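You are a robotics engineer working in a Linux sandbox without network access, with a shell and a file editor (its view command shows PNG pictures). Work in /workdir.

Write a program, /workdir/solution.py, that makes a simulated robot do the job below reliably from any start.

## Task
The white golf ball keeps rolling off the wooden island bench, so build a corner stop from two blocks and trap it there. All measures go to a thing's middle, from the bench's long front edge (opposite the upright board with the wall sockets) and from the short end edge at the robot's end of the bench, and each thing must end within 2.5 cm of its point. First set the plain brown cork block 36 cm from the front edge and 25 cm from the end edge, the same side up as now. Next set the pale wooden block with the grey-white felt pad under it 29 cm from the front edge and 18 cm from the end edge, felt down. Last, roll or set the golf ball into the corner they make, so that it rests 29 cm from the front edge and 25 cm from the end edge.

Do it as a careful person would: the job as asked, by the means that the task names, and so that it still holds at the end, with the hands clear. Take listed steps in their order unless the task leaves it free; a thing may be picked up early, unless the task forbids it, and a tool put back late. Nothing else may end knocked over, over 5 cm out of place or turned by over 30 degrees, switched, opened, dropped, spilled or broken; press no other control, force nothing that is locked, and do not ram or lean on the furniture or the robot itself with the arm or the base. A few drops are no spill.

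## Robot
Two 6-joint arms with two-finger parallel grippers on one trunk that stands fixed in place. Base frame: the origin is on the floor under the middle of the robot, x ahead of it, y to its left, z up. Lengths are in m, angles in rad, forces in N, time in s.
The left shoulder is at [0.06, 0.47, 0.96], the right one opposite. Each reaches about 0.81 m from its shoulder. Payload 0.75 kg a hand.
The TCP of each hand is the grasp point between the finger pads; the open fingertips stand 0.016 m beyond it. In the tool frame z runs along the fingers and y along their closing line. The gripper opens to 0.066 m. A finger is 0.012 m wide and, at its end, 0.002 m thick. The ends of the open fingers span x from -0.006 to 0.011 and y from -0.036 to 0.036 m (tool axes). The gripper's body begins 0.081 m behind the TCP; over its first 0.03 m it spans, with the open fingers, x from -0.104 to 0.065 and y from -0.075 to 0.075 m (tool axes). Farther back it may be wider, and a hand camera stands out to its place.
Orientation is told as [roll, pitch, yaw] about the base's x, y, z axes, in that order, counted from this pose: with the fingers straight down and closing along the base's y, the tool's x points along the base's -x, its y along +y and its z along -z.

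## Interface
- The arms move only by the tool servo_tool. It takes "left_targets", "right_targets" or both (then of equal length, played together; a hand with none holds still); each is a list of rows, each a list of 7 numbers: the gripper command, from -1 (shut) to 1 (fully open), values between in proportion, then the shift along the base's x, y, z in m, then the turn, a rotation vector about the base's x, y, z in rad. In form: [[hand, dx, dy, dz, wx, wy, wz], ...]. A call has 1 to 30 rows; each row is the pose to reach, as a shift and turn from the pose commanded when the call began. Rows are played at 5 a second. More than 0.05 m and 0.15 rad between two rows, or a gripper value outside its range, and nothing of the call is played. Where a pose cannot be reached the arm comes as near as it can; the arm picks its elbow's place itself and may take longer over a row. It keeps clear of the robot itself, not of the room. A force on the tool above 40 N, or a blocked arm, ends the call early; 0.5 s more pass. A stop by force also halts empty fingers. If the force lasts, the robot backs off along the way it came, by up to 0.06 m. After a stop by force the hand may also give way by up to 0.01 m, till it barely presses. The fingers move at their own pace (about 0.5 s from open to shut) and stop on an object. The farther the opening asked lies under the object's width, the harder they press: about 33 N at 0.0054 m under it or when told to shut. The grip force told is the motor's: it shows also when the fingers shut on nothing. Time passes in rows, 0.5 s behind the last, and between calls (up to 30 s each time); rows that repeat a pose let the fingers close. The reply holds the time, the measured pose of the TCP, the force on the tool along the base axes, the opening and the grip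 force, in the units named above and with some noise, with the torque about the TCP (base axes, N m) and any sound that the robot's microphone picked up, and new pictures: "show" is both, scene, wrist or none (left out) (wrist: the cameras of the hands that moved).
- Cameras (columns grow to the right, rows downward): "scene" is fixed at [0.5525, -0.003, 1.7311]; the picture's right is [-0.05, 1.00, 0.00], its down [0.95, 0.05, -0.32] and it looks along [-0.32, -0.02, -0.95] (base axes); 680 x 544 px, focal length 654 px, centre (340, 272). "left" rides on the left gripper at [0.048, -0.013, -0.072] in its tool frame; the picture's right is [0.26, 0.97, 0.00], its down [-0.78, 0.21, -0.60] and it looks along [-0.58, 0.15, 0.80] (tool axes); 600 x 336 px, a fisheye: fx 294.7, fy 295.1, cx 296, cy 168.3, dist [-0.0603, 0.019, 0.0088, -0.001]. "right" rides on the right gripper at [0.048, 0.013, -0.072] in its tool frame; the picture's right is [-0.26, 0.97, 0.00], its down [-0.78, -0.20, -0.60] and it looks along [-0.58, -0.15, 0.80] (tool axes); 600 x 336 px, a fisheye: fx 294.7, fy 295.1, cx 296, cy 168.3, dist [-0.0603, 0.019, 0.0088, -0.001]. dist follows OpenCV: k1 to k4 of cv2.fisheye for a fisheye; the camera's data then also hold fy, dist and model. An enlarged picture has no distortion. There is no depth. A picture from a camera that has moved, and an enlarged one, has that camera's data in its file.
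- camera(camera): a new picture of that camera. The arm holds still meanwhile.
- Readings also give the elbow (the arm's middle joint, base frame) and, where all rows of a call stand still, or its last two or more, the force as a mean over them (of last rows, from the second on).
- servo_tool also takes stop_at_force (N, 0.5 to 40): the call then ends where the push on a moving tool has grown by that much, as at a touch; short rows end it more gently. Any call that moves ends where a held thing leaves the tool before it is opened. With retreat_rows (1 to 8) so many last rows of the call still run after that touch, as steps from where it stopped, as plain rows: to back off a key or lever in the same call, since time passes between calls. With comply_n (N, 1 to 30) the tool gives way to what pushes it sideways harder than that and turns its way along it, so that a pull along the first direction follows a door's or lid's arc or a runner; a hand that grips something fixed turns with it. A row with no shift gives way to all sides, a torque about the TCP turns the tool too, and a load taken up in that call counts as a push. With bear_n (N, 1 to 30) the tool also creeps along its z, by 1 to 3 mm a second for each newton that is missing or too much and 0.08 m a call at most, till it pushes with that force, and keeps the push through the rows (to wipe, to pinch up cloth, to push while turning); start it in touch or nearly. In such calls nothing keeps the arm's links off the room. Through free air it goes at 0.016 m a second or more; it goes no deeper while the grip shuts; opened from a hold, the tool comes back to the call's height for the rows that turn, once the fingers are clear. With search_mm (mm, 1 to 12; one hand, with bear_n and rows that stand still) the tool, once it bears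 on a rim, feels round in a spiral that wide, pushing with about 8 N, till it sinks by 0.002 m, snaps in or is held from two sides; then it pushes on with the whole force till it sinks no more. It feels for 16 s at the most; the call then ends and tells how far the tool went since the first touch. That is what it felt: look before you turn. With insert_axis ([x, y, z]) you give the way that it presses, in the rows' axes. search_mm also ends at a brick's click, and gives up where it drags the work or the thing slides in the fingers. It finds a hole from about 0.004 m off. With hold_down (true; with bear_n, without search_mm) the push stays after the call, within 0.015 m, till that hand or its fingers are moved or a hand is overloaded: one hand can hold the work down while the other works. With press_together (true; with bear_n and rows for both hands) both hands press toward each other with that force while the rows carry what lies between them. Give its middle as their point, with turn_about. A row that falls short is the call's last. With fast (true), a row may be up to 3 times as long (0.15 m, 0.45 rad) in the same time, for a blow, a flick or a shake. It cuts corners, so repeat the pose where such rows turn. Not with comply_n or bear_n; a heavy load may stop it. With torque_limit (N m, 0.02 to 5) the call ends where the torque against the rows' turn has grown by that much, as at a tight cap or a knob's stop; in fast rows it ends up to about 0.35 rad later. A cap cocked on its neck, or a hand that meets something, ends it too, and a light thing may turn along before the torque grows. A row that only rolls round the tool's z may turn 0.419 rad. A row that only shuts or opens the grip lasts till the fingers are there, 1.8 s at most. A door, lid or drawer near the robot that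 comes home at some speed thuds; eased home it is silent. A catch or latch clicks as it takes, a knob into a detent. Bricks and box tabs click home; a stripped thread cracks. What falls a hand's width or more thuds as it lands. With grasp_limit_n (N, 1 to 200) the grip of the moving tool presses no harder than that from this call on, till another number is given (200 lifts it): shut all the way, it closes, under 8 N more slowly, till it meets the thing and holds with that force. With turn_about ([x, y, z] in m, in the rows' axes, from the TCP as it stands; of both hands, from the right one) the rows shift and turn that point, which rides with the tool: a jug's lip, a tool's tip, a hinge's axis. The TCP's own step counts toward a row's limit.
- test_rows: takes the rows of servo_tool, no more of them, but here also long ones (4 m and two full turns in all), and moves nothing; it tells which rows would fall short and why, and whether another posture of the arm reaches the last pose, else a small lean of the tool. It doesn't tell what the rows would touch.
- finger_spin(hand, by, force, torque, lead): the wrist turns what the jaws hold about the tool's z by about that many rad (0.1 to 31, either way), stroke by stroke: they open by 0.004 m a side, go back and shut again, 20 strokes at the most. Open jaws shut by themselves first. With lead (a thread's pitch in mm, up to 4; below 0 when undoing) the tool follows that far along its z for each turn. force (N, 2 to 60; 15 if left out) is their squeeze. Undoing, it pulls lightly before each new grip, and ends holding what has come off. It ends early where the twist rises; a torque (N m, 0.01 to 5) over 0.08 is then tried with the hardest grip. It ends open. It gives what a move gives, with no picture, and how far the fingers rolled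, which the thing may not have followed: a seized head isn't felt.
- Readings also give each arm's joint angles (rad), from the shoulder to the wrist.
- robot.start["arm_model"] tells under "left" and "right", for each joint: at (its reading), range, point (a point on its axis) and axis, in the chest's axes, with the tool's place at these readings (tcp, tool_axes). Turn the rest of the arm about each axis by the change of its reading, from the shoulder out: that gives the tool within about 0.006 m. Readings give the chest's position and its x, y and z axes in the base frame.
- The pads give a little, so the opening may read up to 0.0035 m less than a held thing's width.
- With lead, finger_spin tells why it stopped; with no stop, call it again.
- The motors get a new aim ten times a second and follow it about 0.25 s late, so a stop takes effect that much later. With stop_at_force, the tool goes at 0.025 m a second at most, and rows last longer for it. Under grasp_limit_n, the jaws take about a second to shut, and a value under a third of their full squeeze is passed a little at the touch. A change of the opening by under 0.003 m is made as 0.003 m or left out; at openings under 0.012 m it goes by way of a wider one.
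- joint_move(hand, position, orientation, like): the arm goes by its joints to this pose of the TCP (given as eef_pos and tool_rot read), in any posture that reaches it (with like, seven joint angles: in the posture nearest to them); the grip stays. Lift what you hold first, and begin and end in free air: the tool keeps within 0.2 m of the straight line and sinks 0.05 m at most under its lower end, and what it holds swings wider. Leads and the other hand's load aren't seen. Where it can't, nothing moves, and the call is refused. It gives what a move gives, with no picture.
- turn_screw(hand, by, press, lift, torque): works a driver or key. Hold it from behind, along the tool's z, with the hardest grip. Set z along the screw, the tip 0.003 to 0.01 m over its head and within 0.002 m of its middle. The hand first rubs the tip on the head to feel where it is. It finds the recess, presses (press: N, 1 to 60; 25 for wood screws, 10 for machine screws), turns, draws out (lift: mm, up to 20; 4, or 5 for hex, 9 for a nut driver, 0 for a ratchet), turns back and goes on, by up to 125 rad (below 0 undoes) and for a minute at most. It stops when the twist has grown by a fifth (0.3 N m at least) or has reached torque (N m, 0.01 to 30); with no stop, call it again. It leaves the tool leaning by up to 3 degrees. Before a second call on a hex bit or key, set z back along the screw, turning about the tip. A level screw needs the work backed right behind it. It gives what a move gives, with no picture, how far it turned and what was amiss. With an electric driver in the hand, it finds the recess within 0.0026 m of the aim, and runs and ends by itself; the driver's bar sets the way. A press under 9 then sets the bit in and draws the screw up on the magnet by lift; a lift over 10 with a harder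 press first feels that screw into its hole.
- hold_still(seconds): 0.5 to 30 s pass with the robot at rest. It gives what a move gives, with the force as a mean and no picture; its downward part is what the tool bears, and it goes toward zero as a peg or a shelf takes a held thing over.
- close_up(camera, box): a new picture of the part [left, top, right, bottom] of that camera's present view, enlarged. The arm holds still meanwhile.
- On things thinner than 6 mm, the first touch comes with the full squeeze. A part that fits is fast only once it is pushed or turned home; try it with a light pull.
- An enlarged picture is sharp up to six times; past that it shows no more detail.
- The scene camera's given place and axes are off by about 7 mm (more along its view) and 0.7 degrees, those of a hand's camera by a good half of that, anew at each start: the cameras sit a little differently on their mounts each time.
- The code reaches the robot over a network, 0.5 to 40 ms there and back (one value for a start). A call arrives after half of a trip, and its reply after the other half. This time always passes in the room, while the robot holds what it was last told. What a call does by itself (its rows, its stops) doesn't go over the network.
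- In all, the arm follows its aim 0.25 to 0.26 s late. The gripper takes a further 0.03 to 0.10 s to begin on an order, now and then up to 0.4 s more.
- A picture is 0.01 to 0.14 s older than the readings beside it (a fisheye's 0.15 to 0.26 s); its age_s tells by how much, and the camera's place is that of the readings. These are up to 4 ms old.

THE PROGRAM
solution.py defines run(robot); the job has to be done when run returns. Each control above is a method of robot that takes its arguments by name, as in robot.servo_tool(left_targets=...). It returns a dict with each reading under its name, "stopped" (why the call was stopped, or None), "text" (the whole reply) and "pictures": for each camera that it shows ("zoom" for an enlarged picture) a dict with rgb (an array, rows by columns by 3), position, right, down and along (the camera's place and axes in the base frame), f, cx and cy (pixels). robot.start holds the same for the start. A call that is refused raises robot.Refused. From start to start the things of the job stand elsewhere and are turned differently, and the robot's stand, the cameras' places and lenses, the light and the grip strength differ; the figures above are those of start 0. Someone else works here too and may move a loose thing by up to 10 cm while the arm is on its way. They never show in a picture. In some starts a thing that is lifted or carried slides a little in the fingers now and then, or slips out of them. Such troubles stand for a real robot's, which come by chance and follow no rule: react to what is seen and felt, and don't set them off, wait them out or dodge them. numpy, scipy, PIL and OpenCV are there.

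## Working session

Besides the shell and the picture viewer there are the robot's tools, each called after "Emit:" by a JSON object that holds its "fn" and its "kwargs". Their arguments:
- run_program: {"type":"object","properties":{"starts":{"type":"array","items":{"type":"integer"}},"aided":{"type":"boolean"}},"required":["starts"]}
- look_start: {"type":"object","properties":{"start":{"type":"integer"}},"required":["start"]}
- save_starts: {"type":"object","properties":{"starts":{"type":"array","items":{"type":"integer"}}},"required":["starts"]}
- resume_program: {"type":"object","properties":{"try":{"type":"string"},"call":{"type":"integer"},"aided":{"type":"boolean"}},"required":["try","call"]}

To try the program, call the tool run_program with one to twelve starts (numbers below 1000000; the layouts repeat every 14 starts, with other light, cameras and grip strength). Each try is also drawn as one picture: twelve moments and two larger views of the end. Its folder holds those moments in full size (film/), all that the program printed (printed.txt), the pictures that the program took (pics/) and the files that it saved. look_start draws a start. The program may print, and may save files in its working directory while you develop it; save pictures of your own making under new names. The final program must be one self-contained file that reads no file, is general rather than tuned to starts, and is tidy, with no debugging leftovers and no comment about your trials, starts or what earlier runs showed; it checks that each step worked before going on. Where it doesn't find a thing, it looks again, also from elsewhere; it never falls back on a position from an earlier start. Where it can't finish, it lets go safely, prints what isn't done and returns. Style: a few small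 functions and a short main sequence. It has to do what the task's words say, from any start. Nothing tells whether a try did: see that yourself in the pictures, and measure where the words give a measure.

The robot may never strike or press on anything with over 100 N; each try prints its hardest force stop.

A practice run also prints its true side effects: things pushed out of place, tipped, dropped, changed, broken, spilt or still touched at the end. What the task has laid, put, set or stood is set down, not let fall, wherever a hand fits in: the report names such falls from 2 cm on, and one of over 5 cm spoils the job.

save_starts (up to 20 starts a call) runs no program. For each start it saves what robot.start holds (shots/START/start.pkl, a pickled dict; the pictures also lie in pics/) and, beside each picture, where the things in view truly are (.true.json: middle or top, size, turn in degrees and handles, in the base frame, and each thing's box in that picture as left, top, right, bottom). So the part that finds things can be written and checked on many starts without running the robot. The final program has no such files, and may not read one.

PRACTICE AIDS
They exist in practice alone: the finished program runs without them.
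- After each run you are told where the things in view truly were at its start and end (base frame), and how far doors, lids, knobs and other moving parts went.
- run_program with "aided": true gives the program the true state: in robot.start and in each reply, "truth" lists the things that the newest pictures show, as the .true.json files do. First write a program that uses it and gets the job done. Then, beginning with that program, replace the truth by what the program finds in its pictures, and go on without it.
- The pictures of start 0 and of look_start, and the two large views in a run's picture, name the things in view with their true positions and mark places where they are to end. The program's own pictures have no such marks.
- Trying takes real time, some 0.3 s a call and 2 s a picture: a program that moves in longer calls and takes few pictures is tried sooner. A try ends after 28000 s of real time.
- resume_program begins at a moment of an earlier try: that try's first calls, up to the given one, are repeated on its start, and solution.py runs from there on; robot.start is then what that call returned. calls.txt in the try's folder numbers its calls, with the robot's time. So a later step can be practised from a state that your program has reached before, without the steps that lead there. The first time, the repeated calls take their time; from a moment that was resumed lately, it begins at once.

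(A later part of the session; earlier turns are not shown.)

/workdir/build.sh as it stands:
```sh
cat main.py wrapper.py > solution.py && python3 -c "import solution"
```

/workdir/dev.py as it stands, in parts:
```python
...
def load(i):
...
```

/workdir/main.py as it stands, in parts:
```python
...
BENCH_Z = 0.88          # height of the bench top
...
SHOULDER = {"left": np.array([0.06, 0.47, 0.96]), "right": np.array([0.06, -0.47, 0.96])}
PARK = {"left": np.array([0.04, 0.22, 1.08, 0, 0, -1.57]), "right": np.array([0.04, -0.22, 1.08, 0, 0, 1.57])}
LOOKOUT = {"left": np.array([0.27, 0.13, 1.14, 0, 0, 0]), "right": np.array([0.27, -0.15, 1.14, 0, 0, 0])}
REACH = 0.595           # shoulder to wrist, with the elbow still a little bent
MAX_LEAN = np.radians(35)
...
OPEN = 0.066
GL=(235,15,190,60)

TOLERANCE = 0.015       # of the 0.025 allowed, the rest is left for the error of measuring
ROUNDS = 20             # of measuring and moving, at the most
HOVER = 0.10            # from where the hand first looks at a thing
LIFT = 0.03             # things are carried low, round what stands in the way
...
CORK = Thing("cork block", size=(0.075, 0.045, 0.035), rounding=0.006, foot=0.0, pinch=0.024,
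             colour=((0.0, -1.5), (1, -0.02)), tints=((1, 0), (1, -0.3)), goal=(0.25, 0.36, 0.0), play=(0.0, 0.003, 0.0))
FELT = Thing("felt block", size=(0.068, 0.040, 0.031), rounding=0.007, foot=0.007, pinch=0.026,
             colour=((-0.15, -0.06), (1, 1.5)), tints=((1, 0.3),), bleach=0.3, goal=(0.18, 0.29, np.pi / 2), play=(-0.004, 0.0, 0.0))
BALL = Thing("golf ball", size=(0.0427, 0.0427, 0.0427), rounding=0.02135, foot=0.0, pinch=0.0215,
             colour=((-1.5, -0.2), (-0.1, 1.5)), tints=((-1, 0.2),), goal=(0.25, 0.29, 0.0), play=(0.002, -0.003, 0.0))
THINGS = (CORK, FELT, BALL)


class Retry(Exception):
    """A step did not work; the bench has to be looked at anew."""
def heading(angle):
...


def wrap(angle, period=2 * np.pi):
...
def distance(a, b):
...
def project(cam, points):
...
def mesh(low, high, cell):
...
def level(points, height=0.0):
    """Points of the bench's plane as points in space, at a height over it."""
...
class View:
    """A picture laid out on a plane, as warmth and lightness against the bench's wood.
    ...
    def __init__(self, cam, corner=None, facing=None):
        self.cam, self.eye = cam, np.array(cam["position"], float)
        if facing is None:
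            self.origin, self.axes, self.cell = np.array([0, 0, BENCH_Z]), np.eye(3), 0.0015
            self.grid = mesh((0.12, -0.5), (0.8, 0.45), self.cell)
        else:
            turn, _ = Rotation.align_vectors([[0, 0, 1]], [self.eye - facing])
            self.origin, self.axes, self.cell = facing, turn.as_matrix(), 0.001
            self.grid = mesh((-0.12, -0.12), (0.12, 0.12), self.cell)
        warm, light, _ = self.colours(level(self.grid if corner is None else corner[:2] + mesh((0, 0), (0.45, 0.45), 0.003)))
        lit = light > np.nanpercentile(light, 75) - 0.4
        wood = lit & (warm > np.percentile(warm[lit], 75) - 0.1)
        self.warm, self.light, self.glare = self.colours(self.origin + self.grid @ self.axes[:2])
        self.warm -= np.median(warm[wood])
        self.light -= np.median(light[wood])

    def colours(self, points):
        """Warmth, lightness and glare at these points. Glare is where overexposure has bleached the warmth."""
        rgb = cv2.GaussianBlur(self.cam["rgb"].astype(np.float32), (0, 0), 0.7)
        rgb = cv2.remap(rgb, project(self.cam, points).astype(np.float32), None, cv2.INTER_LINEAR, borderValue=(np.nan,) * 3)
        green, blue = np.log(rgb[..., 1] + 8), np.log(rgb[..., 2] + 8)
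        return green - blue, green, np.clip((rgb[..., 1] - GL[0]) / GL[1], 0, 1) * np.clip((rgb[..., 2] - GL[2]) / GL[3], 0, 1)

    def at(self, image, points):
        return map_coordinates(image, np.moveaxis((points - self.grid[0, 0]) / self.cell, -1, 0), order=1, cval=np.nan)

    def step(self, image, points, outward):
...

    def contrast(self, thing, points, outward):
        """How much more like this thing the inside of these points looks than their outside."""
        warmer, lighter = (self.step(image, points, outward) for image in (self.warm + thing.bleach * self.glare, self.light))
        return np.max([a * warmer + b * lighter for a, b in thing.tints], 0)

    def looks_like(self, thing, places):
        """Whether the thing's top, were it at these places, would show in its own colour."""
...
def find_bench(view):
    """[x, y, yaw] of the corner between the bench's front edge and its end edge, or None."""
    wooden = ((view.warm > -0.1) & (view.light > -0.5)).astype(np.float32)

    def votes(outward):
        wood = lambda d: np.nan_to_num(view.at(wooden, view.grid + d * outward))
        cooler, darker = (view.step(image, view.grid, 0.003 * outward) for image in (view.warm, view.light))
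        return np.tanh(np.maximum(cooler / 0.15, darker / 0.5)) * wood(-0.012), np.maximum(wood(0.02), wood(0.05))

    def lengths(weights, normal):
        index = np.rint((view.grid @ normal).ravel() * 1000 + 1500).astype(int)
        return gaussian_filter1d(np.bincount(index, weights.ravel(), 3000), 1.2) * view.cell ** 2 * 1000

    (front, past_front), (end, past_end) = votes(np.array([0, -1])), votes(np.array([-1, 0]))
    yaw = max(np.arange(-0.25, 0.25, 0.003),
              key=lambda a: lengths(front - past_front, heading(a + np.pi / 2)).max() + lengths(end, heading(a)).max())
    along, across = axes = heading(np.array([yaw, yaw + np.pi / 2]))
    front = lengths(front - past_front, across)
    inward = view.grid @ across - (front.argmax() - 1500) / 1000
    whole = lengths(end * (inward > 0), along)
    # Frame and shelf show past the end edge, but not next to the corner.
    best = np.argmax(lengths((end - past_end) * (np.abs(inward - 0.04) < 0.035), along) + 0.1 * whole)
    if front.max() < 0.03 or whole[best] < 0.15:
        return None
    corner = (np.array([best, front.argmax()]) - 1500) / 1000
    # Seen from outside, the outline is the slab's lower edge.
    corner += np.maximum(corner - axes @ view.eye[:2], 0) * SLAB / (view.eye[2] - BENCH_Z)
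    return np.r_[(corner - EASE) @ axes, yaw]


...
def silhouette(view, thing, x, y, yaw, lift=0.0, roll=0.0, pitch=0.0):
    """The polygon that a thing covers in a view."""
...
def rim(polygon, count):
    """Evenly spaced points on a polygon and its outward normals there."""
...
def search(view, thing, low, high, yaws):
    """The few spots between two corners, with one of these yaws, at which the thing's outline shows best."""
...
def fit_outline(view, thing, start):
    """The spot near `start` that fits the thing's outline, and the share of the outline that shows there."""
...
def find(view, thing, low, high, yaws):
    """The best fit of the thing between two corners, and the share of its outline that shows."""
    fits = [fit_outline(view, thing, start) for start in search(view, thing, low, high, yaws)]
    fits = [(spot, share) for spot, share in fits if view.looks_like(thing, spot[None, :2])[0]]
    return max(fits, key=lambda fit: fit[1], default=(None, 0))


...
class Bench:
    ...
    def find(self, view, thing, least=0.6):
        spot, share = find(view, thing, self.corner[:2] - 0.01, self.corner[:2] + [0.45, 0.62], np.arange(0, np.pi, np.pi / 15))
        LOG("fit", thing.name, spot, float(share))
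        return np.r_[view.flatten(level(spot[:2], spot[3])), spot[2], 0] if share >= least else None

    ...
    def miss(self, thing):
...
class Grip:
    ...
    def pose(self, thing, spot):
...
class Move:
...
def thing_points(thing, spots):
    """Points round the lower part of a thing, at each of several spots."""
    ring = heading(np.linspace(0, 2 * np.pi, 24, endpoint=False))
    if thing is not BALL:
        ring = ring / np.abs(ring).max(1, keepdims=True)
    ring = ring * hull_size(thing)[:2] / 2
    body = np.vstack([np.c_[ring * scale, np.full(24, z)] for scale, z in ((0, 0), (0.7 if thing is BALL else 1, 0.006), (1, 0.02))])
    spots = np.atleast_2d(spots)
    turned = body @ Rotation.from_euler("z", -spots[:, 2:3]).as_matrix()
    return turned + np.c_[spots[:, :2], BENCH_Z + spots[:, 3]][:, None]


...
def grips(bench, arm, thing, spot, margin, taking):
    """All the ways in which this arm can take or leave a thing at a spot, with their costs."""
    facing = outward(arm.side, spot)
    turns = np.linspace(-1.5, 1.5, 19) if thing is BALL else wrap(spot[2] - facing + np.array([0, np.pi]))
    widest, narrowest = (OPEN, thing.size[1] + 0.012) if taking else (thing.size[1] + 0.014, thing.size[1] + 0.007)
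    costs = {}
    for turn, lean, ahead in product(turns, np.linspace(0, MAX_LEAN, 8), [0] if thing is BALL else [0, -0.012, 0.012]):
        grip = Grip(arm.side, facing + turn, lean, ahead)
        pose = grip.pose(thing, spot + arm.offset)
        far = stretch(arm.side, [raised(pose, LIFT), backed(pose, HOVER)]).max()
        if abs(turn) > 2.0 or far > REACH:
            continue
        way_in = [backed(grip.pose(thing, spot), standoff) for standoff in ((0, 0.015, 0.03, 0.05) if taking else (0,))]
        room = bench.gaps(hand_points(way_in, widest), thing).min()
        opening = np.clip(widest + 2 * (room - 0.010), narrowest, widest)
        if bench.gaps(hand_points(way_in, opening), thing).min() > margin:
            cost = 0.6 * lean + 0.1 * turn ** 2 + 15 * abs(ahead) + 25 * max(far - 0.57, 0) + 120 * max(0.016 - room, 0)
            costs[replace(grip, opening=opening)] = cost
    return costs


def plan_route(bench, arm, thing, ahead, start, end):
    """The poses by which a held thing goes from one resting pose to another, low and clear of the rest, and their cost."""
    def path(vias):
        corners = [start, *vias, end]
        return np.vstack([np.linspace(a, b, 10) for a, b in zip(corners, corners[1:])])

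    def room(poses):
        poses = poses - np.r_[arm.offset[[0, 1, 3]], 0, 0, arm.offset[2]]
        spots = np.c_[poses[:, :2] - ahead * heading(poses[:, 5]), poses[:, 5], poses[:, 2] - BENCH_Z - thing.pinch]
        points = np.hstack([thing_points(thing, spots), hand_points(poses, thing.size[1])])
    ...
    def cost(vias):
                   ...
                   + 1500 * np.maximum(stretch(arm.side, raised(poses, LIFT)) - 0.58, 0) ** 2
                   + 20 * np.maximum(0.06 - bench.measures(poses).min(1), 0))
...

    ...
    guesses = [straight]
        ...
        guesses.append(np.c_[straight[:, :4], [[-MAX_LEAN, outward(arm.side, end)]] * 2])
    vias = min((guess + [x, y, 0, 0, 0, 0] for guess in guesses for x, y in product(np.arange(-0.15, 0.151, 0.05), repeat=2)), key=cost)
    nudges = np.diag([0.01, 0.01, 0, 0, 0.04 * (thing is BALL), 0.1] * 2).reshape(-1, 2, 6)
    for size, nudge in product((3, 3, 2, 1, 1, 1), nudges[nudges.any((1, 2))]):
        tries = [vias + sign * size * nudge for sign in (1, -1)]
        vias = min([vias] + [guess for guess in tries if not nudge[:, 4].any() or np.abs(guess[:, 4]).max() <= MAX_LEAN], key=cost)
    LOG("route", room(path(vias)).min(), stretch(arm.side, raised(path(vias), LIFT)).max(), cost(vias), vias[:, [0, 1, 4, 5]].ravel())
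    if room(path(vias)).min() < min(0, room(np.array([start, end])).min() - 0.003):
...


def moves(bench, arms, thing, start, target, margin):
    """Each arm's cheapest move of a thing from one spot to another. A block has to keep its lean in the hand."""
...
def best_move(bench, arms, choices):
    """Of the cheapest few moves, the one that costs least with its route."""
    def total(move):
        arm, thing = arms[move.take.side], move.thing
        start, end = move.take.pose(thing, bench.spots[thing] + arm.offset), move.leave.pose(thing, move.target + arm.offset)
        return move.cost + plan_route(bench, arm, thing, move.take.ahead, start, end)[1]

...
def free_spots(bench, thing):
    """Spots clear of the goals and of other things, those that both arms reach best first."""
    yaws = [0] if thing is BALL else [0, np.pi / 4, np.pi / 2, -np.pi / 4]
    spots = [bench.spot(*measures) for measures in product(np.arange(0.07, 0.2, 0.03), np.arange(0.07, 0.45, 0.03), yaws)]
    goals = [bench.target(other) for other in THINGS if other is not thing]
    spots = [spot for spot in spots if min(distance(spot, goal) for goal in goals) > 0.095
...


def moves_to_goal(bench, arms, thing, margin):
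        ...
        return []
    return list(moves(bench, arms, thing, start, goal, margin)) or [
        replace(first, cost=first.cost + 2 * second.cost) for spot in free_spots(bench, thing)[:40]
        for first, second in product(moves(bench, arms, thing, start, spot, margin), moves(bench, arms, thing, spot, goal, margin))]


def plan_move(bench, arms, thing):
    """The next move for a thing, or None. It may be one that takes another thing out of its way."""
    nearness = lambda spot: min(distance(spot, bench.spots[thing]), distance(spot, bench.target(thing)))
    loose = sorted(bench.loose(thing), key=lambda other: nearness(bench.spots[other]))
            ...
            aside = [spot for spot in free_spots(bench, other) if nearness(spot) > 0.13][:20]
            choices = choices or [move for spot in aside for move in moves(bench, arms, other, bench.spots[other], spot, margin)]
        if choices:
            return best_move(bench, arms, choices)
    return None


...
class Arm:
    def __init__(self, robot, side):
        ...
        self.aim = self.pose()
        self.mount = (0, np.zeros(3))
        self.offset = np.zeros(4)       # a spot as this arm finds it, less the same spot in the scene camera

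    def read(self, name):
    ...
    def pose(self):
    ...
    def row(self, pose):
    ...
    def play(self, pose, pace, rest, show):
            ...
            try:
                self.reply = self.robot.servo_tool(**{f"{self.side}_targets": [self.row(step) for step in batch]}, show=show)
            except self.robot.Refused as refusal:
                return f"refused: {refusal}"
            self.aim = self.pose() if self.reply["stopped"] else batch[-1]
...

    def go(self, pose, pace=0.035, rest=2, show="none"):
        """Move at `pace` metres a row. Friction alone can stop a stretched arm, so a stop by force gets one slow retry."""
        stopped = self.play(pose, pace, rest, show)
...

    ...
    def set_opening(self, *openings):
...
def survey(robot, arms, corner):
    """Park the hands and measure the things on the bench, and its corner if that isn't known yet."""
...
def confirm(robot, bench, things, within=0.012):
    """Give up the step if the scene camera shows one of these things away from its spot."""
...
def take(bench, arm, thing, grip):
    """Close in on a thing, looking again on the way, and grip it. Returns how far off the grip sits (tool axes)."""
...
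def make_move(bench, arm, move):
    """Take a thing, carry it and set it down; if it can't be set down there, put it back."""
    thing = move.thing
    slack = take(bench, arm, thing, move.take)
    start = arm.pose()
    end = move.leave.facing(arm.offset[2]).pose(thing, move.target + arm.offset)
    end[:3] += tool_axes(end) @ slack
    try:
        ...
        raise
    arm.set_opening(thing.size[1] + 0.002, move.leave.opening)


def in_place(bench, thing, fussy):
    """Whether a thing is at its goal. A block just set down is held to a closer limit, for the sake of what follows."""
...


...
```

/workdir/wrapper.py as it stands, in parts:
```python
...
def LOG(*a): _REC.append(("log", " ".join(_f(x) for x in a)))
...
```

```bash
cd /workdir; sed -n 754,780p main.py; cat t16.py; cat t19.py; cat score.py
```

```text
def run(robot):
    arms = {side: Arm(robot, side) for side in SHOULDER}
    corner, todo, moved = None, THINGS, []
    for rounds_left in reversed(range(ROUNDS)):
        try:
            bench = survey(robot, arms, corner)
            corner = bench.corner
            todo = [thing for thing in THINGS if not in_place(bench, thing, moved[-1:] == [thing] and moved.count(thing) < 3)]
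            if not todo:
                robot.hold_still(seconds=2)
                confirm(robot, bench, THINGS, within=0.003)
                break
            move = todo[0] in bench.spots and plan_move(bench, arms, todo[0])
            if not move or rounds_left < 2:
                break
            LOG("move", move.thing.name, move.target, move.take, move.leave)
            make_move(bench, arms[move.take.side], move)
            moved.append(move.thing)
        except Retry as reason:
            print("Looking again:", reason)
    print("Not done: " + ", ".join(thing.name for thing in todo) if todo else "Done.")
import pickle,sys,numpy as np,main as M
from multiprocessing import Pool
msgs=[]; M.LOG=lambda *a: msgs.append(a)
N={M.CORK:'waxing cork',M.FELT:'felt block',M.BALL:'golf ball'}
for a in sys.argv[1:]: exec(a)
S=pickle.load(open('set.pkl','rb'))
def one(i):
    tag,parked,cam,A=S[i]; ch=A['pack charger']['centre']; o=np.array([ch[0]-.15,ch[1]-.543])
    v=M.View(cam); c=M.find_bench(v) if parked else None; okb=c is not None
    b=M.Bench(v,c if okb else np.r_[o,0]); E=[]
    for k,(th,n) in enumerate(N.items()):
        if n not in A: continue
        sp=b.find(v,th,0.01); sh=msgs[-1][3]
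        e=(b.measures(sp)-(np.array(A[n]['centre'][:2])-o))*1e3 if sp is not None else (999,999)
        col=(np.nan,np.nan)
        if sp is not None:
            p=v.flatten(M.level(sp[:2],th.size[2]+th.foot))[None]; col=[v.at(M.cv2.GaussianBlur(im,(9,9),0),p)[0] for im in(v.warm,v.light)]
        E.append((i,k,parked,okb,*e,sh,*col))
    return E
if __name__=='__main__':
    E=np.array(sum(Pool(2).map(one,range(len(S))),[]),float); np.save('E.npy',E)
    good=np.hypot(E[:,4],E[:,5])<np.where(E[:,3],14,38)
    for k in range(3):
        m=E[:,1]==k; p=m&(E[:,2]>0); g=m&good&(E[:,6]>.65)
        print(k,'parked',p.sum(),'good',(p&g).sum(),'share min/p10',np.percentile(E[p&good,6],[0,10]).round(2),'err',E[p&g,4:6].mean(0).round(1),E[p&g,4:6].std(0).round(1),'| other',(m&~p).sum(),'good',(g&~p).sum(),'| false shares',np.sort(E[m&~good,6])[-4:].round(2),'col',np.nanpercentile(E[g,7:9],[0,3,97,100],axis=0).T.round(2).tolist())
    for e,g in zip(E,good):
        if (e[2] and (not g or e[6]<.75 or not e[3])) or (not g and e[6]>.6): print(S[int(e[0])][0],e[1:].round(2).tolist())
import sys,glob,pickle,re,os,numpy as np
import replay as RP, main as M
from multiprocessing import Pool
num=lambda s: np.array([float(x) for x in re.findall(r'-?\d+\.\d*(?:e-?\d+)?',s)])
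if not os.path.exists('looks.pkl'):
    S=[]
    for run in sorted(glob.glob('runs/0*')):
        if int(run[5:8])<10: continue
        logs=[e[1] for e in pickle.load(open(run+'/log.pkl','rb')) if e[0]=='log']
        fits=[num(b) for a,b in zip(logs,logs[1:]) if a.startswith('look')]
        LK=list(RP.looks(run))
        for j,((n,cam,corner,th,v,rep),f) in enumerate(zip(LK,fits)):
            ok=f[-1]>.62 and (v[4]==0 or (j+1<len(LK) and LK[j+1][4][4]==0 and fits[j+1][-1]>.6))
            if 'start50' in run and n>=125 and run[5:8]=='012': ok=True; f=np.array([.311,.127,-.1,.008,1])
            if ok and (v[4]>0 or n%2): S.append((f'{run[5:]}:{n}',cam,corner,M.THINGS.index(th),v,f[:4]))
    pickle.dump(S,open('looks.pkl','wb'))
S=[s for s in pickle.load(open('looks.pkl','rb')) if abs(s[4][2])<1.99 and abs(s[5][2])<1.99]
def SET(t,**k):
    for a,b in k.items(): object.__setattr__(t,a,b)
ONLY=(0,1,2); GAINS=(1,'hot','blown',0.55)
for a in sys.argv[1:]: exec(a)
def one(i):
    tag,cam,corner,k,v,ref=S[i]; th=M.THINGS[k]; out=[]
    if k not in ONLY: return []
    for gi,g in enumerate(GAINS):
        if isinstance(g,str):
            p=M.project(cam,M.level(ref[:2]+0.06*M.heading(np.arange(0,6.28,.1)))).astype(int); p=p[(p>=0).all(1)&(p<[600,336]).all(1)]
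            g=max(1,{'hot':215,'blown':235}[g]/np.percentile(cam['rgb'][p[:,1],p[:,0],1],70))
        c=dict(cam,rgb=np.clip(cam['rgb']*float(g)+np.random.RandomState(i).randn(*cam['rgb'].shape)*3*(g<1),0,255).astype(np.uint8))
        near,reach=v[:4],v[4]; view=M.View(c,corner,M.level(near[:2],0.02))
        f,sh=M.find(view,th,near[:2]-reach,near[:2]+reach,near[2]+np.array([0,-.15,.15])) if reach else M.fit_outline(view,th,near)
        e=(f[:2]-ref[:2])@np.array([M.heading(ref[2]),M.heading(ref[2]+np.pi/2)]).T*1e3 if f is not None else (99,99)
        out.append((i,k,reach>0,gi,sh,*np.abs(e)))
    return out
if __name__=='__main__':
    E=np.array(sum(Pool(2).map(one,range(len(S))),[]),float)
    for k in ONLY:
        for first in(1,0):
            s=''
            for gi,g in enumerate(GAINS):
                e=E[(E[:,1]==k)&(E[:,2]==first)&(E[:,3]==gi)]; acc=e[:,4]>=.5; bad=acc&((e[:,5]>10)|(e[:,6]>4))
                s+=f' | {g}: miss {(~acc).sum()} bad {bad.sum()} p90 {np.percentile(e[acc,5:],90,axis=0).round(1)}'
            print('CFB'[k],'first' if first else 'track',len(e),s)
    print([ (S[int(e[0])][0],int(e[3])) for e in E if e[3]<1 and (e[4]<.5 or e[5]>10 or e[6]>4)])
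"""score.py RUN... : summary per run from log.pkl (aided: true tracks)"""
import pickle,sys,numpy as np,glob,re
SH={'waxing cork':'C','felt block':'F','golf ball':'B'}
for d in sorted(sum((glob.glob(a) for a in sys.argv[1:]),[])):
    L=pickle.load(open(d+'/log.pkl','rb')); n=0; last={}; cur=None; out=[]; held=False; tr={}
    for e in L:
        if e[0]=='log':
            t=e[1]
            if t.startswith('move'):
                cur=t.split()[1][0].upper().replace('G','B'); g=re.findall(r'<(\w)\w+ yaw (\S+) lean (\S+) ahead (\S+)',t)
                out.append(f"\n  {n} {cur} {g[0][0]} {g[0][1]}/{g[0][2]}>{g[1][1]}/{g[1][2]}"); held=False
            if t.startswith('grip'): held=True; v=re.findall(r'-?\d+\.\d*',t); out.append('grip(%.0f,%.0f,%.0f) w%s'%(*map(float,v[:3]),v[6]))
            if t.startswith('offset'): v=re.findall(r'-?\d+\.\d*(?:e-\d+)?',t); out.append('off(%.0f,%.0f,%.0f)'%tuple(1e3*float(v[i]) for i in(0,1,3)))
            if t.startswith('bench'):
                v=re.findall(r'(\w+) \w+: \(\[\s*(\S+)\s+(\S+?)\s*\]',t); G={'cork':(.25,.36),'felt':(.18,.29),'golf':(.25,.29)}
                m={k:(1e3*(float(a)-G[k][0]),1e3*(float(b)-G[k][1])) for k,a,b in v}
                out.append('| '+' '.join('%s(%.0f,%.0f)'%(k[0],*x) for k,x in m.items() if np.hypot(*x)<45)+('' if len(m)==3 else ' MISSING'))
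            if t.startswith('fit'):
                sh=float(t.split()[-1])
                if sh<0.65 and lastlook: out.append(f'[{n} share {sh:.2f}]')
            lastlook=t.startswith('look')
            continue
        if e[0]!='start': n+=1
        r=e[2]
        if r.get('stopped'): out.append(f"[{n} STOP {r['stopped'][:50]}]")
        for l in r['text'].split('\n'):
            if 'sound' in l: out.append(f'[{n} {l[:50]}]')
        for th in r.get('truth') or []:
            k=SH.get(th['name'],th['name']); c=np.array(th['centre']) if 'centre' in th else None
            if c is None or k not in 'CFB': continue
            if k in last and np.linalg.norm(c-last[k])>0.0025:
                if k!=cur or not held: out.append('[%d %s moved %.0f,%.0f,%.0f]'%(n,k,*(c-last[k])*1e3))
                last[k]=c
            last.setdefault(k,c)
    print(d,n,'calls',' '.join(out))
```

```bash
cd /workdir; cp main.py main_v3.py; python3 - <<'E'
s=open('main.py').read()
def rep(a,b,n=1):
    global s
    assert s.count(a)==n,(a,s.count(a))
    s=s.replace(a,b)
rep("GL=(235,15,190,60)\n","")
rep("""        return green - blue, green, np.clip((rgb[..., 1] - GL[0]) / GL[1], 0, 1) * np.clip((rgb[..., 2] - GL[2]) / GL[3], 0, 1)
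""","""        glare = np.interp(rgb[..., 1], (235, 250), (0, 1)) * np.interp(rgb[..., 2], (190, 250), (0, 1))
        return green - blue, green, glare
""")
rep("""ROUNDS = 20             # of measuring and moving, at the most
""","""ROUNDS = 24             # of measuring and moving, at the most
PATIENCE = 7            # rounds in a row that may come to nothing
""")
rep("""             colour=((0.0, -1.5), (1, -0.02)), tints=((1, 0), (1, -0.3)), goal=(0.25, 0.36, 0.0), play=(0.0, 0.003, 0.0))
""","""             colour=((0.0, -1.5), (1, -0.02)), tints=((1, 0), (1, -0.3)),
             goal=(0.25, 0.36, 0.0), play=(0.0, 0.003, 0.0))
""")
rep("""tints=((1, 0.3),), bleach=0.3, goal=(0.18, 0.29, np.pi / 2), play=(-0.004, 0.0, 0.0))
""","""tints=((1, 0.3),), bleach=0.3,
             goal=(0.18, 0.29, np.pi / 2), play=(-0.004, 0.0, 0.0))
""")
rep("""tints=((-1, 0.2),), goal=(0.25, 0.29, 0.0), play=(0.002, -0.003, 0.0))
""","""tints=((-1, 0.2),),
             goal=(0.25, 0.29, 0.0), play=(0.002, -0.003, 0.0))
""")
rep("""PARK = {"left": np.array([0.04, 0.22, 1.08, 0, 0, -1.57]), "right": np.array([0.04, -0.22, 1.08, 0, 0, 1.57])}
LOOKOUT = {"left": np.array([0.27, 0.13, 1.14, 0, 0, 0]), "right": np.array([0.27, -0.15, 1.14, 0, 0, 0])}
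""","""PARK = {"left": np.array([0.04, 0.22, 1.08, 0, 0, -1.57]), "right": np.array([0.04, -0.22, 1.08, 0, 0, 1.57])}
LOOKOUT = {"left": np.array([0.27, 0.13, 1.14, 0, 0, 0]), "right": np.array([0.27, -0.15, 1.14, 0, 0, 0])}
""")
rep("""        warm, light, _ = self.colours(level(self.grid if corner is None else corner[:2] + mesh((0, 0), (0.45, 0.45), 0.003)))
""","""        top = self.grid if corner is None else corner[:2] + mesh((0, 0), (0.45, 0.45), 0.003)
        warm, light, _ = self.colours(level(top))
""")
rep("""        rgb = cv2.remap(rgb, project(self.cam, points).astype(np.float32), None, cv2.INTER_LINEAR, borderValue=(np.nan,) * 3)
""","""        pixels = project(self.cam, points).astype(np.float32)
        rgb = cv2.remap(rgb, pixels, None, cv2.INTER_LINEAR, borderValue=(np.nan,) * 3)
""")
rep("""        return map_coordinates(image, np.moveaxis((points - self.grid[0, 0]) / self.cell, -1, 0), order=1, cval=np.nan)
""","""        cells = (points - self.grid[0, 0]) / self.cell
        return map_coordinates(image, np.moveaxis(cells, -1, 0), order=1, cval=np.nan)
""")
rep("""    def contrast(self, thing, points, outward):
""","""    def images(self, thing):
        return self.warm + thing.bleach * self.glare, self.light

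    def contrast(self, thing, points, outward):
""")
rep("for image in (self.warm + thing.bleach * self.glare, self.light)","for image in self.images(thing)",2)
rep("""    yaw = max(np.arange(-0.25, 0.25, 0.003),
              key=lambda a: lengths(front - past_front, heading(a + np.pi / 2)).max() + lengths(end, heading(a)).max())
""","""    front -= past_front
    yaw = max(np.arange(-0.25, 0.25, 0.003),
              key=lambda a: lengths(front, heading(a + np.pi / 2)).max() + lengths(end, heading(a)).max())
""")
rep("front = lengths(front - past_front, across)","front = lengths(front, across)")
rep("""        spot, share = find(view, thing, self.corner[:2] - 0.01, self.corner[:2] + [0.45, 0.62], np.arange(0, np.pi, np.pi / 15))
""","""        low, high = self.corner[:2] - 0.01, self.corner[:2] + [0.45, 0.62]
        spot, share = find(view, thing, low, high, np.arange(0, np.pi, np.pi / 15))
""")
rep("""    body = np.vstack([np.c_[ring * scale, np.full(24, z)] for scale, z in ((0, 0), (0.7 if thing is BALL else 1, 0.006), (1, 0.02))])
""","""    layers = ((0, 0), (0.7 if thing is BALL else 1, 0.006), (1, 0.02))
    body = np.vstack([np.c_[ring * scale, np.full(24, z)] for scale, z in layers])
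""")
rep("""    costs = {}
    for turn, lean, ahead in product(turns, np.linspace(0, MAX_LEAN, 8), [0] if thing is BALL else [0, -0.012, 0.012]):
""","""    aheads = [0] if thing is BALL else [0, -0.012, 0.012]
    standoffs = [0, 0.015, 0.03, 0.05] if taking else [0]
    costs = {}
    for turn, lean, ahead in product(turns, np.linspace(0, MAX_LEAN, 8), aheads):
""")
rep("for standoff in ((0, 0.015, 0.03, 0.05) if taking else (0,))]","for standoff in standoffs]")
rep("""            cost = 0.6 * lean + 0.1 * turn ** 2 + 15 * abs(ahead) + 25 * max(far - 0.57, 0) + 120 * max(0.016 - room, 0)
            costs[replace(grip, opening=opening)] = cost
""","""            costs[replace(grip, opening=opening)] = (
                0.6 * lean + 0.1 * turn ** 2 + 15 * abs(ahead) + 25 * max(far - 0.57, 0)
                + 120 * max(0.016 - room, 0) + 0.4 * taking * arm.failures_like(way_in[0]))
""")
rep('''    """The poses by which a held thing goes from one resting pose to another, low and clear of the rest, and their cost."""''',
    '''    """The poses by which a held thing goes between two resting poses, low and clear of the rest, and their cost."""''')
rep("""    vias = min((guess + [x, y, 0, 0, 0, 0] for guess in guesses for x, y in product(np.arange(-0.15, 0.151, 0.05), repeat=2)), key=cost)
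""","""    detours = list(product(np.arange(-0.15, 0.151, 0.05), repeat=2))
    vias = min((guess + [x, y, 0, 0, 0, 0] for guess in guesses for x, y in detours), key=cost)
""")
rep("""        vias = min([vias] + [guess for guess in tries if not nudge[:, 4].any() or np.abs(guess[:, 4]).max() <= MAX_LEAN], key=cost)
""","""        tries = [guess for guess in tries if not nudge[:, 4].any() or np.abs(guess[:, 4]).max() <= MAX_LEAN]
        vias = min([vias] + tries, key=cost)
""")
rep("""        start, end = move.take.pose(thing, bench.spots[thing] + arm.offset), move.leave.pose(thing, move.target + arm.offset)
""","""        start = move.take.pose(thing, bench.spots[thing] + arm.offset)
        end = move.leave.pose(thing, move.target + arm.offset)
""")
rep("""    spots = [bench.spot(*measures) for measures in product(np.arange(0.07, 0.2, 0.03), np.arange(0.07, 0.45, 0.03), yaws)]
""","""    spots = [bench.spot(*place) for place in product(np.arange(0.07, 0.2, 0.03), np.arange(0.07, 0.45, 0.03), yaws)]
""")
rep("""    return list(moves(bench, arms, thing, start, goal, margin)) or [
        replace(first, cost=first.cost + 2 * second.cost) for spot in free_spots(bench, thing)[:40]
        for first, second in product(moves(bench, arms, thing, start, spot, margin), moves(bench, arms, thing, spot, goal, margin))]
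""","""    between = lambda here, there: list(moves(bench, arms, thing, here, there, margin))
    return between(start, goal) or [replace(first, cost=first.cost + 2 * second.cost)
                                    for spot in free_spots(bench, thing)[:40]
                                    for first, second in product(between(start, spot), between(spot, goal))]
""")
rep('''    """The next move for a thing, or None. It may be one that takes another thing out of its way."""
''','''    """The next move for a thing. It may be one that takes another thing out of its way."""
    if thing not in bench.spots:
        raise Retry(f"the {thing.name} is not in sight")
''')
rep("""            choices = choices or [move for spot in aside for move in moves(bench, arms, other, bench.spots[other], spot, margin)]
""","""            choices = choices or [move for spot in aside
                                  for move in moves(bench, arms, other, bench.spots[other], spot, margin)]
""")
rep("""            return best_move(bench, arms, choices)
    return None
""","""            return best_move(bench, arms, choices)
    raise Retry(f"no hand can bring the {thing.name} to its place")
""")
rep("""        self.mount = (0, np.zeros(3))
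        self.offset = np.zeros(4)       # a spot as this arm finds it, less the same spot in the scene camera
""","""        self.mount = (0, np.zeros(3))   # the best result of find_mount so far
        self.offset = np.zeros(4)       # a spot as this arm finds it, less the same spot in the scene camera
        self.failures = []              # the poses of grips that came to nothing

    def failures_like(self, pose):
        return sum((np.abs(pose - failure) < [0.03, 0.03, 1, 1, 0.13, 0.3]).all() for failure in self.failures)
""")
rep("""            try:
                self.reply = self.robot.servo_tool(**{f"{self.side}_targets": [self.row(step) for step in batch]}, show=show)
""","""            rows = {f"{self.side}_targets": [self.row(step) for step in batch]}
            try:
                self.reply = self.robot.servo_tool(**rows, show=show)
""")
rep('''"""Move at `pace` metres a row. Friction alone can stop a stretched arm, so a stop by force gets one slow retry."""''',
    '''"""Move at `pace` metres a row. Joint friction can pass for a force, so such a stop gets one slow retry."""''')
rep("""    thing = move.thing
    slack = take(bench, arm, thing, move.take)
""","""    thing = move.thing
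    arm.failures.append(move.take.pose(thing, bench.spots[thing]))
    slack = take(bench, arm, thing, move.take)
""")
rep("""    arm.set_opening(thing.size[1] + 0.002, move.leave.opening)
""","""    arm.set_opening(thing.size[1] + 0.002, move.leave.opening)
    arm.failures.pop()
""")
i=s.index("def in_place(")
s=s[:i]+'''def in_place(bench, thing, moved):
    """Whether a thing is at its goal. A block just set down is held to a closer limit, for the sake of what follows."""
    if thing not in bench.spots:
        return False
    spot, target = bench.spots[thing], bench.target(thing)
    fussy = thing is not BALL and moved[-1:] == [thing] and moved.count(thing) < 3
    if fussy and (distance(spot, target) > 0.010 or abs(wrap(spot[2] - target[2], np.pi)) > 0.2):
        return False
    return bench.miss(thing) < TOLERANCE


def run(robot):
    arms = {side: Arm(robot, side) for side in SHOULDER}
    corner, todo = None, THINGS
    moved = []      # for each round, the thing that it moved, or None
    for rounds_left in reversed(range(ROUNDS)):
        try:
            bench = survey(robot, arms, corner)
            corner = bench.corner
            todo = [thing for thing in THINGS if not in_place(bench, thing, moved)]
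            if not todo:
                robot.hold_still(seconds=2)
                confirm(robot, bench, THINGS, within=0.003)
                break
            if rounds_left < 2 or moved[-PATIENCE:] == [None] * PATIENCE:
                break
            move = plan_move(bench, arms, todo[0])
            LOG("move", move.thing.name, move.target, move.take, move.leave)
            make_move(bench, arms[move.take.side], move)
            moved.append(move.thing)
        except Retry as reason:
            print("Looking again:", reason)
            moved.append(None)
    print("Not done: " + ", ".join(thing.name for thing in todo) if todo else "Done.")
'''
open('main.py','w').write(s)
E
awk 'length>120{print FILENAME": "FNR": "length}' main.py; sh build.sh; time python3 t16.py 2>&1 | tail -20
```

```text
main.py: 353: 121
main.py: 475: 134
main.py: 510: 121
main.py: 720: 125
0 parked 54 good 53 share min/p10 [0.76 0.84] err [ 1.4 -1.5] [2.3 2.5] | other 99 good 76 | false shares [0.4  0.48 0.49 0.6 ] col [[0.07, 0.08, 0.11, 0.12], [-0.44, -0.26, -0.13, -0.12]]
1 parked 54 good 54 share min/p10 [0.78 0.86] err [ 0.6 -1.7] [2.3 2.6] | other 99 good 80 | false shares [0.48 0.48 0.5  0.51] col [[-0.07, -0.03, 0.12, 0.14], [0.05, 0.11, 0.26, 0.28]]
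2 parked 54 good 54 share min/p10 [0.79 0.8 ] err [ 0.8 -1.8] [1.9 2. ] | other 99 good 73 | false shares [0.33 0.36 0.38 0.4 ] col [[-0.37, -0.3, -0.21, -0.21], [0.15, 0.15, 0.48, 0.5]]
010_start7:37 [0.0, 1.0, 1.0, 24.08, -1.57, 0.6, 0.1, -0.14]
real	6m16.990s
user	11m52.550s
sys	0m2.588s
```

```bash
cd /workdir; cat sv.py; ls -d runs/010*; python3 score.py 'runs/010_start7'
```

```text
import sys,pickle,numpy as np,cv2, main as M
M.LOG=lambda *a:None
L=[e for e in pickle.load(open(sys.argv[1]+'/log.pkl','rb')) if e[0]!='log']; rows=[]
for n in sys.argv[2:]:
    cam=list(L[int(n)][2]['pictures'].values())[0]; v=M.View(cam); sl=np.s_[40:330,120:]
    rgb=cv2.remap(cam['rgb'],M.project(cam,M.level(v.grid)).astype(np.float32),None,cv2.INTER_LINEAR)[...,::-1]
    g=lambda i,k: cv2.cvtColor(np.clip(128+np.nan_to_num(i)*k,0,255).astype(np.uint8),cv2.COLOR_GRAY2BGR)[sl]
    rows.append(np.hstack([rgb[sl],g(v.warm,400),g(v.light,200)]))
cv2.imwrite('pics/m.png',np.vstack(rows))
runs/010_start14
runs/010_start5
runs/010_start6
runs/010_start7
runs/010_start8
runs/010_start9Traceback (most recent call last):
  File "/workdir/score.py", line 20, in <module>
    if sh<0.65 and lastlook: out.append(f'[{n} share {sh:.2f}]')
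                   ^^^^^^^^
NameError: name 'lastlook' is not defined
```

```bash
cd /workdir; python3 sv.py runs/010_start7 37; cat runs/010_start7/printed.txt | head; python3 - <<'E'
import pickle,numpy as np, main as M
msgs=[]; M.LOG=lambda *a: msgs.append(a)
S=pickle.load(open('set.pkl','rb'))
for tag,parked,cam,A in S:
    if tag=='010_start7:37':
        print(A['waxing cork'])
        v=M.View(cam); c=M.find_bench(v); print(c)
        for st in M.search(v,M.CORK,c[:2]-.01,c[:2]+[.45,.62],np.arange(0,np.pi,np.pi/15)):
            print(st, M.fit_outline(v,M.CORK,st))
E
```

```text
Not done: cork block, felt block, golf ball
{'name': 'waxing cork', 'centre': [0.501, 0.097, 0.897], 'size': [0.075, 0.045, 0.035], 'yaw': 1.0, 'tilt': 0, 'foot_top_z': [0.88, 0.915]}
[ 0.248677   -0.26228048  0.011     ]
[0.716677   0.31371952 1.67551608 0.        ] (array([7.14820915e-01, 3.18869909e-01, 1.65648716e+00, 1.61640201e-03]), np.float64(0.28888888888888886))
[0.716677   0.28571952 1.67551608 0.        ] (array([0.716677  , 0.28571952, 1.67551608, 0.        ]), 0)
[0.516677   0.11371952 0.         0.        ] (array([0.51729687, 0.11411413, 0.0395397 , 0.00417246]), np.float64(0.6))
```

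View /workdir/pics/m.png

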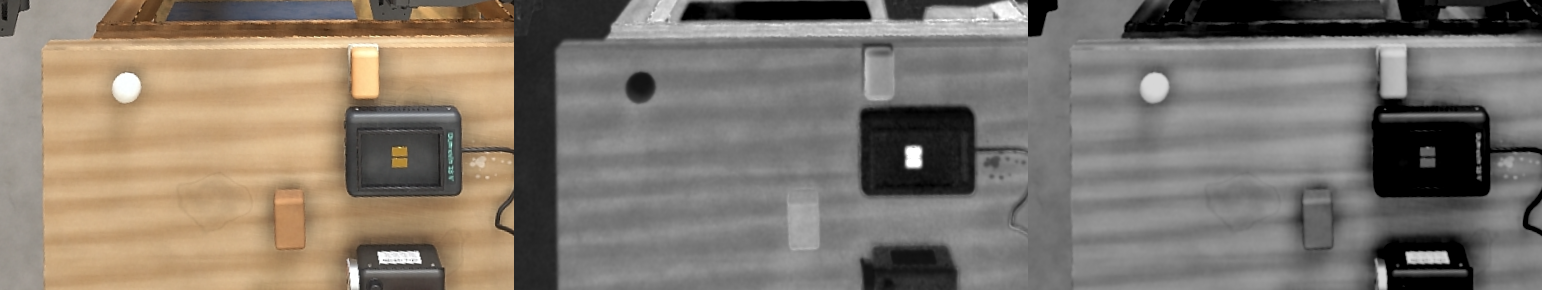

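```bash
cd /workdir; python3 - <<'E'
import pickle,numpy as np, main as M, cv2
msgs=[]; M.LOG=lambda *a: msgs.append(a)
S=pickle.load(open('set.pkl','rb'))
np.set_printoptions(precision=3,suppress=True,linewidth=200)
for tag,parked,cam,A in S:
    if tag=='010_start7:37':
        v=M.View(cam); c=M.find_bench(v); print(c)
        th=M.CORK
        for x in np.arange(0.49,0.53,0.004):
            p,n=M.rim(M.silhouette(v,th,x,0.1137,0.),32)
            sc=np.clip(v.contrast(th,p,0.005*n)/.12,-1,1).mean()
            f,s=M.fit_outline(v,th,np.array([x,0.1137,0,0]))
            print(round(x,3),round(sc,3),v.looks_like(th,np.array([[x,.1137]])),f,round(s,2))
        xs=np.arange(0.44,0.58,0.003); P=np.c_[xs,np.full(len(xs),0.117)]
        print(np.c_[xs,v.at(v.warm,P),v.at(v.light,P)].T)
        print(M.silhouette(v,th,0.5,0.1137,0.).min(0),M.silhouette(v,th,0.5,0.1137,0.).max(0))
E
```

```text
[ 0.249 -0.262  0.011]
0.49 0.613 [ True] [0.489 0.113 0.035 0.014] 0.87
0.494 0.57 [ True] [0.49  0.113 0.035 0.013] 0.86
0.498 0.578 [ True] [0.49  0.113 0.035 0.013] 0.86
0.502 0.633 [ True] [0.49  0.113 0.035 0.013] 0.84
0.506 0.5 [ True] [0.49  0.113 0.035 0.012] 0.84
0.51 0.52 [ True] [0.49  0.113 0.036 0.012] 0.8
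0.514 0.536 [ True] [0.517 0.114 0.041 0.004] 0.61
0.518 0.668 [ True] [0.517 0.114 0.041 0.004] 0.6
0.522 0.611 [ True] [0.517 0.114 0.041 0.004] 0.6
0.526 0.517 [ True] [0.518 0.114 0.042 0.003] 0.6
0.53 0.459 [ True] [0.518 0.114 0.041 0.003] 0.6
[[ 0.44   0.443  0.446  0.449  0.452  0.455  0.458  0.461  0.464  0.467  0.47   0.473  0.476  0.479  0.482  0.485  0.488  0.491  0.494  0.497  0.5    0.503  0.506  0.509  0.512  0.515  0.518  0.521
   0.524  0.527  0.53   0.533  0.536  0.539  0.542  0.545  0.548  0.551  0.554  0.557  0.56   0.563  0.566  0.569  0.572  0.575  0.578]
 [-0.    -0.023 -0.028 -0.016 -0.005  0.009  0.026  0.043  0.028  0.026  0.042  0.046  0.052  0.052  0.064  0.079  0.089  0.085  0.084  0.082  0.089  0.092  0.093  0.097  0.096  0.087  0.083  0.09
   0.089  0.089  0.094  0.094  0.099  0.101  0.1    0.092  0.083  0.104  0.072  0.036  0.042  0.047  0.052  0.051  0.046  0.045  0.038]
 [ 0.012  0.065  0.052 -0.011 -0.085 -0.18  -0.271 -0.339 -0.216 -0.119 -0.133 -0.116 -0.065  0.012 -0.009 -0.096 -0.167 -0.154 -0.143 -0.128 -0.123 -0.126 -0.133 -0.14  -0.148 -0.149 -0.145 -0.142
  -0.134 -0.136 -0.138 -0.145 -0.153 -0.147 -0.131 -0.13  -0.151 -0.266 -0.274 -0.21  -0.216 -0.203 -0.192 -0.185 -0.163 -0.137 -0.106]]
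[0.465 0.091] [0.556 0.137]
```

```bash
cd /workdir; python3 - <<'E'
s=open('main.py').read()
def rep(a,b,n=1):
    global s
    assert s.count(a)==n,(a,s.count(a))
    s=s.replace(a,b)
rep("""    fits = [fit_outline(view, thing, start) for start in search(view, thing, low, high, yaws)]
    fits = [(spot, share) for spot, share in fits if view.looks_like(thing, spot[None, :2])[0]]
    return max(fits, key=lambda fit: fit[1], default=(None, 0))
""","""    def best_of(starts):
        fits = [fit_outline(view, thing, start) for start in starts]
        fits = [(spot, share) for spot, share in fits if view.looks_like(thing, spot[None, :2])[0]]
        return max(fits, key=lambda fit: fit[1], default=(None, 0))

    spot, share = best_of(search(view, thing, low, high, yaws))
    if spot is None or thing is BALL:
        return spot, share
    # The edge between a block's top and its end can pass for its outline.
    shifted = best_of(np.r_[spot[:2] + shift * heading(spot[2]), spot[2], 0] for shift in (-0.018, 0.018))
    return shifted if shifted[1] > share + 0.05 else (spot, share)
""")
open('main.py','w').write(s)
E
sed -n 358,362p main.py; awk 'length>120{print FILENAME": "FNR": "$0}' main.py; time python3 t19.py "GAINS=(1,'blown')" 2>&1 | tail -20
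```

```text
    opening: float = OPEN

    def pose(self, thing, spot):
        return np.r_[spot[:2] + self.ahead * heading(self.yaw), BENCH_Z + spot[3] + thing.pinch, 0, -self.lean, self.yaw]

main.py: 361:         return np.r_[spot[:2] + self.ahead * heading(self.yaw), BENCH_Z + spot[3] + thing.pinch, 0, -self.lean, self.yaw]
main.py: 483:     LOG("route", room(path(vias)).min(), stretch(arm.side, raised(path(vias), LIFT)).max(), cost(vias), vias[:, [0, 1, 4, 5]].ravel())
main.py: 518:     return sorted(spots, key=lambda spot: distance(spot, np.array([0.35, 0])) + 0.3 * distance(spot, bench.spots[thing]))
main.py: 728:     LOG("grip", (arm.pose() - grip.pose(thing, spot)) * 1000, arm.read("gripper_width") * 1.0, arm.read("grasp_force") * 1.0)
C first 27  | 1: miss 0 bad 0 p90 [0.3 0.1] | blown: miss 0 bad 0 p90 [0.3 0.1]
C track 32  | 1: miss 1 bad 0 p90 [0.2 0.1] | blown: miss 1 bad 0 p90 [0.2 0.1]
F first 32  | 1: miss 0 bad 0 p90 [4.1 1.5] | blown: miss 0 bad 0 p90 [4.5 1.5]
F track 21  | 1: miss 0 bad 0 p90 [0.1 0.1] | blown: miss 0 bad 0 p90 [0.6 0.2]
B first 17  | 1: miss 0 bad 0 p90 [0.1 0.1] | blown: miss 0 bad 0 p90 [0.6 0.3]
B track 31  | 1: miss 0 bad 0 p90 [0.1 0.1] | blown: miss 0 bad 0 p90 [0.4 0.2]
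[('010_start6:9', 0)]
real	0m29.022s
user	0m51.914s
sys	0m1.239s
```

```bash
cd /workdir; time python3 t16.py 2>&1 | tail -20
```

```text
0 parked 54 good 54 share min/p10 [0.76 0.84] err [ 1.4 -1.5] [2.3 2.5] | other 99 good 77 | false shares [0.39 0.4  0.48 0.49] col [[0.07, 0.08, 0.11, 0.12], [-0.44, -0.26, -0.13, -0.12]]
1 parked 54 good 54 share min/p10 [0.78 0.86] err [ 0.6 -1.7] [2.3 2.6] | other 99 good 80 | false shares [0.48 0.48 0.5  0.51] col [[-0.07, -0.03, 0.12, 0.14], [0.05, 0.11, 0.26, 0.28]]
2 parked 54 good 54 share min/p10 [0.79 0.8 ] err [ 0.8 -1.8] [1.9 2. ] | other 99 good 73 | false shares [0.33 0.36 0.38 0.4 ] col [[-0.37, -0.3, -0.21, -0.21], [0.15, 0.15, 0.48, 0.5]]
real	6m24.179s
user	12m11.121s
sys	0m2.409s
```

```bash
cd /workdir; python3 - <<'E'
s=open('main.py').read()
def rep(a,b,n=1):
    global s
    assert s.count(a)==n,(a,s.count(a))
    s=s.replace(a,b)
rep("""        return np.r_[spot[:2] + self.ahead * heading(self.yaw), BENCH_Z + spot[3] + thing.pinch, 0, -self.lean, self.yaw]
""","""        return np.r_[level(spot[:2] + self.ahead * heading(self.yaw), spot[3] + thing.pinch), 0, -self.lean, self.yaw]
""")
rep("""    return sorted(spots, key=lambda spot: distance(spot, np.array([0.35, 0])) + 0.3 * distance(spot, bench.spots[thing]))
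""","""    return sorted(spots, key=lambda spot: distance(spot, HANDOVER) + 0.3 * distance(spot, bench.spots[thing]))
""")
rep("""REACH = 0.595 ""","""HANDOVER = np.array([0.35, 0])          # where both arms reach well
REACH = 0.595 """)
open('main.py','w').write(s)
E
sh build.sh
```

```text
(no output)
```

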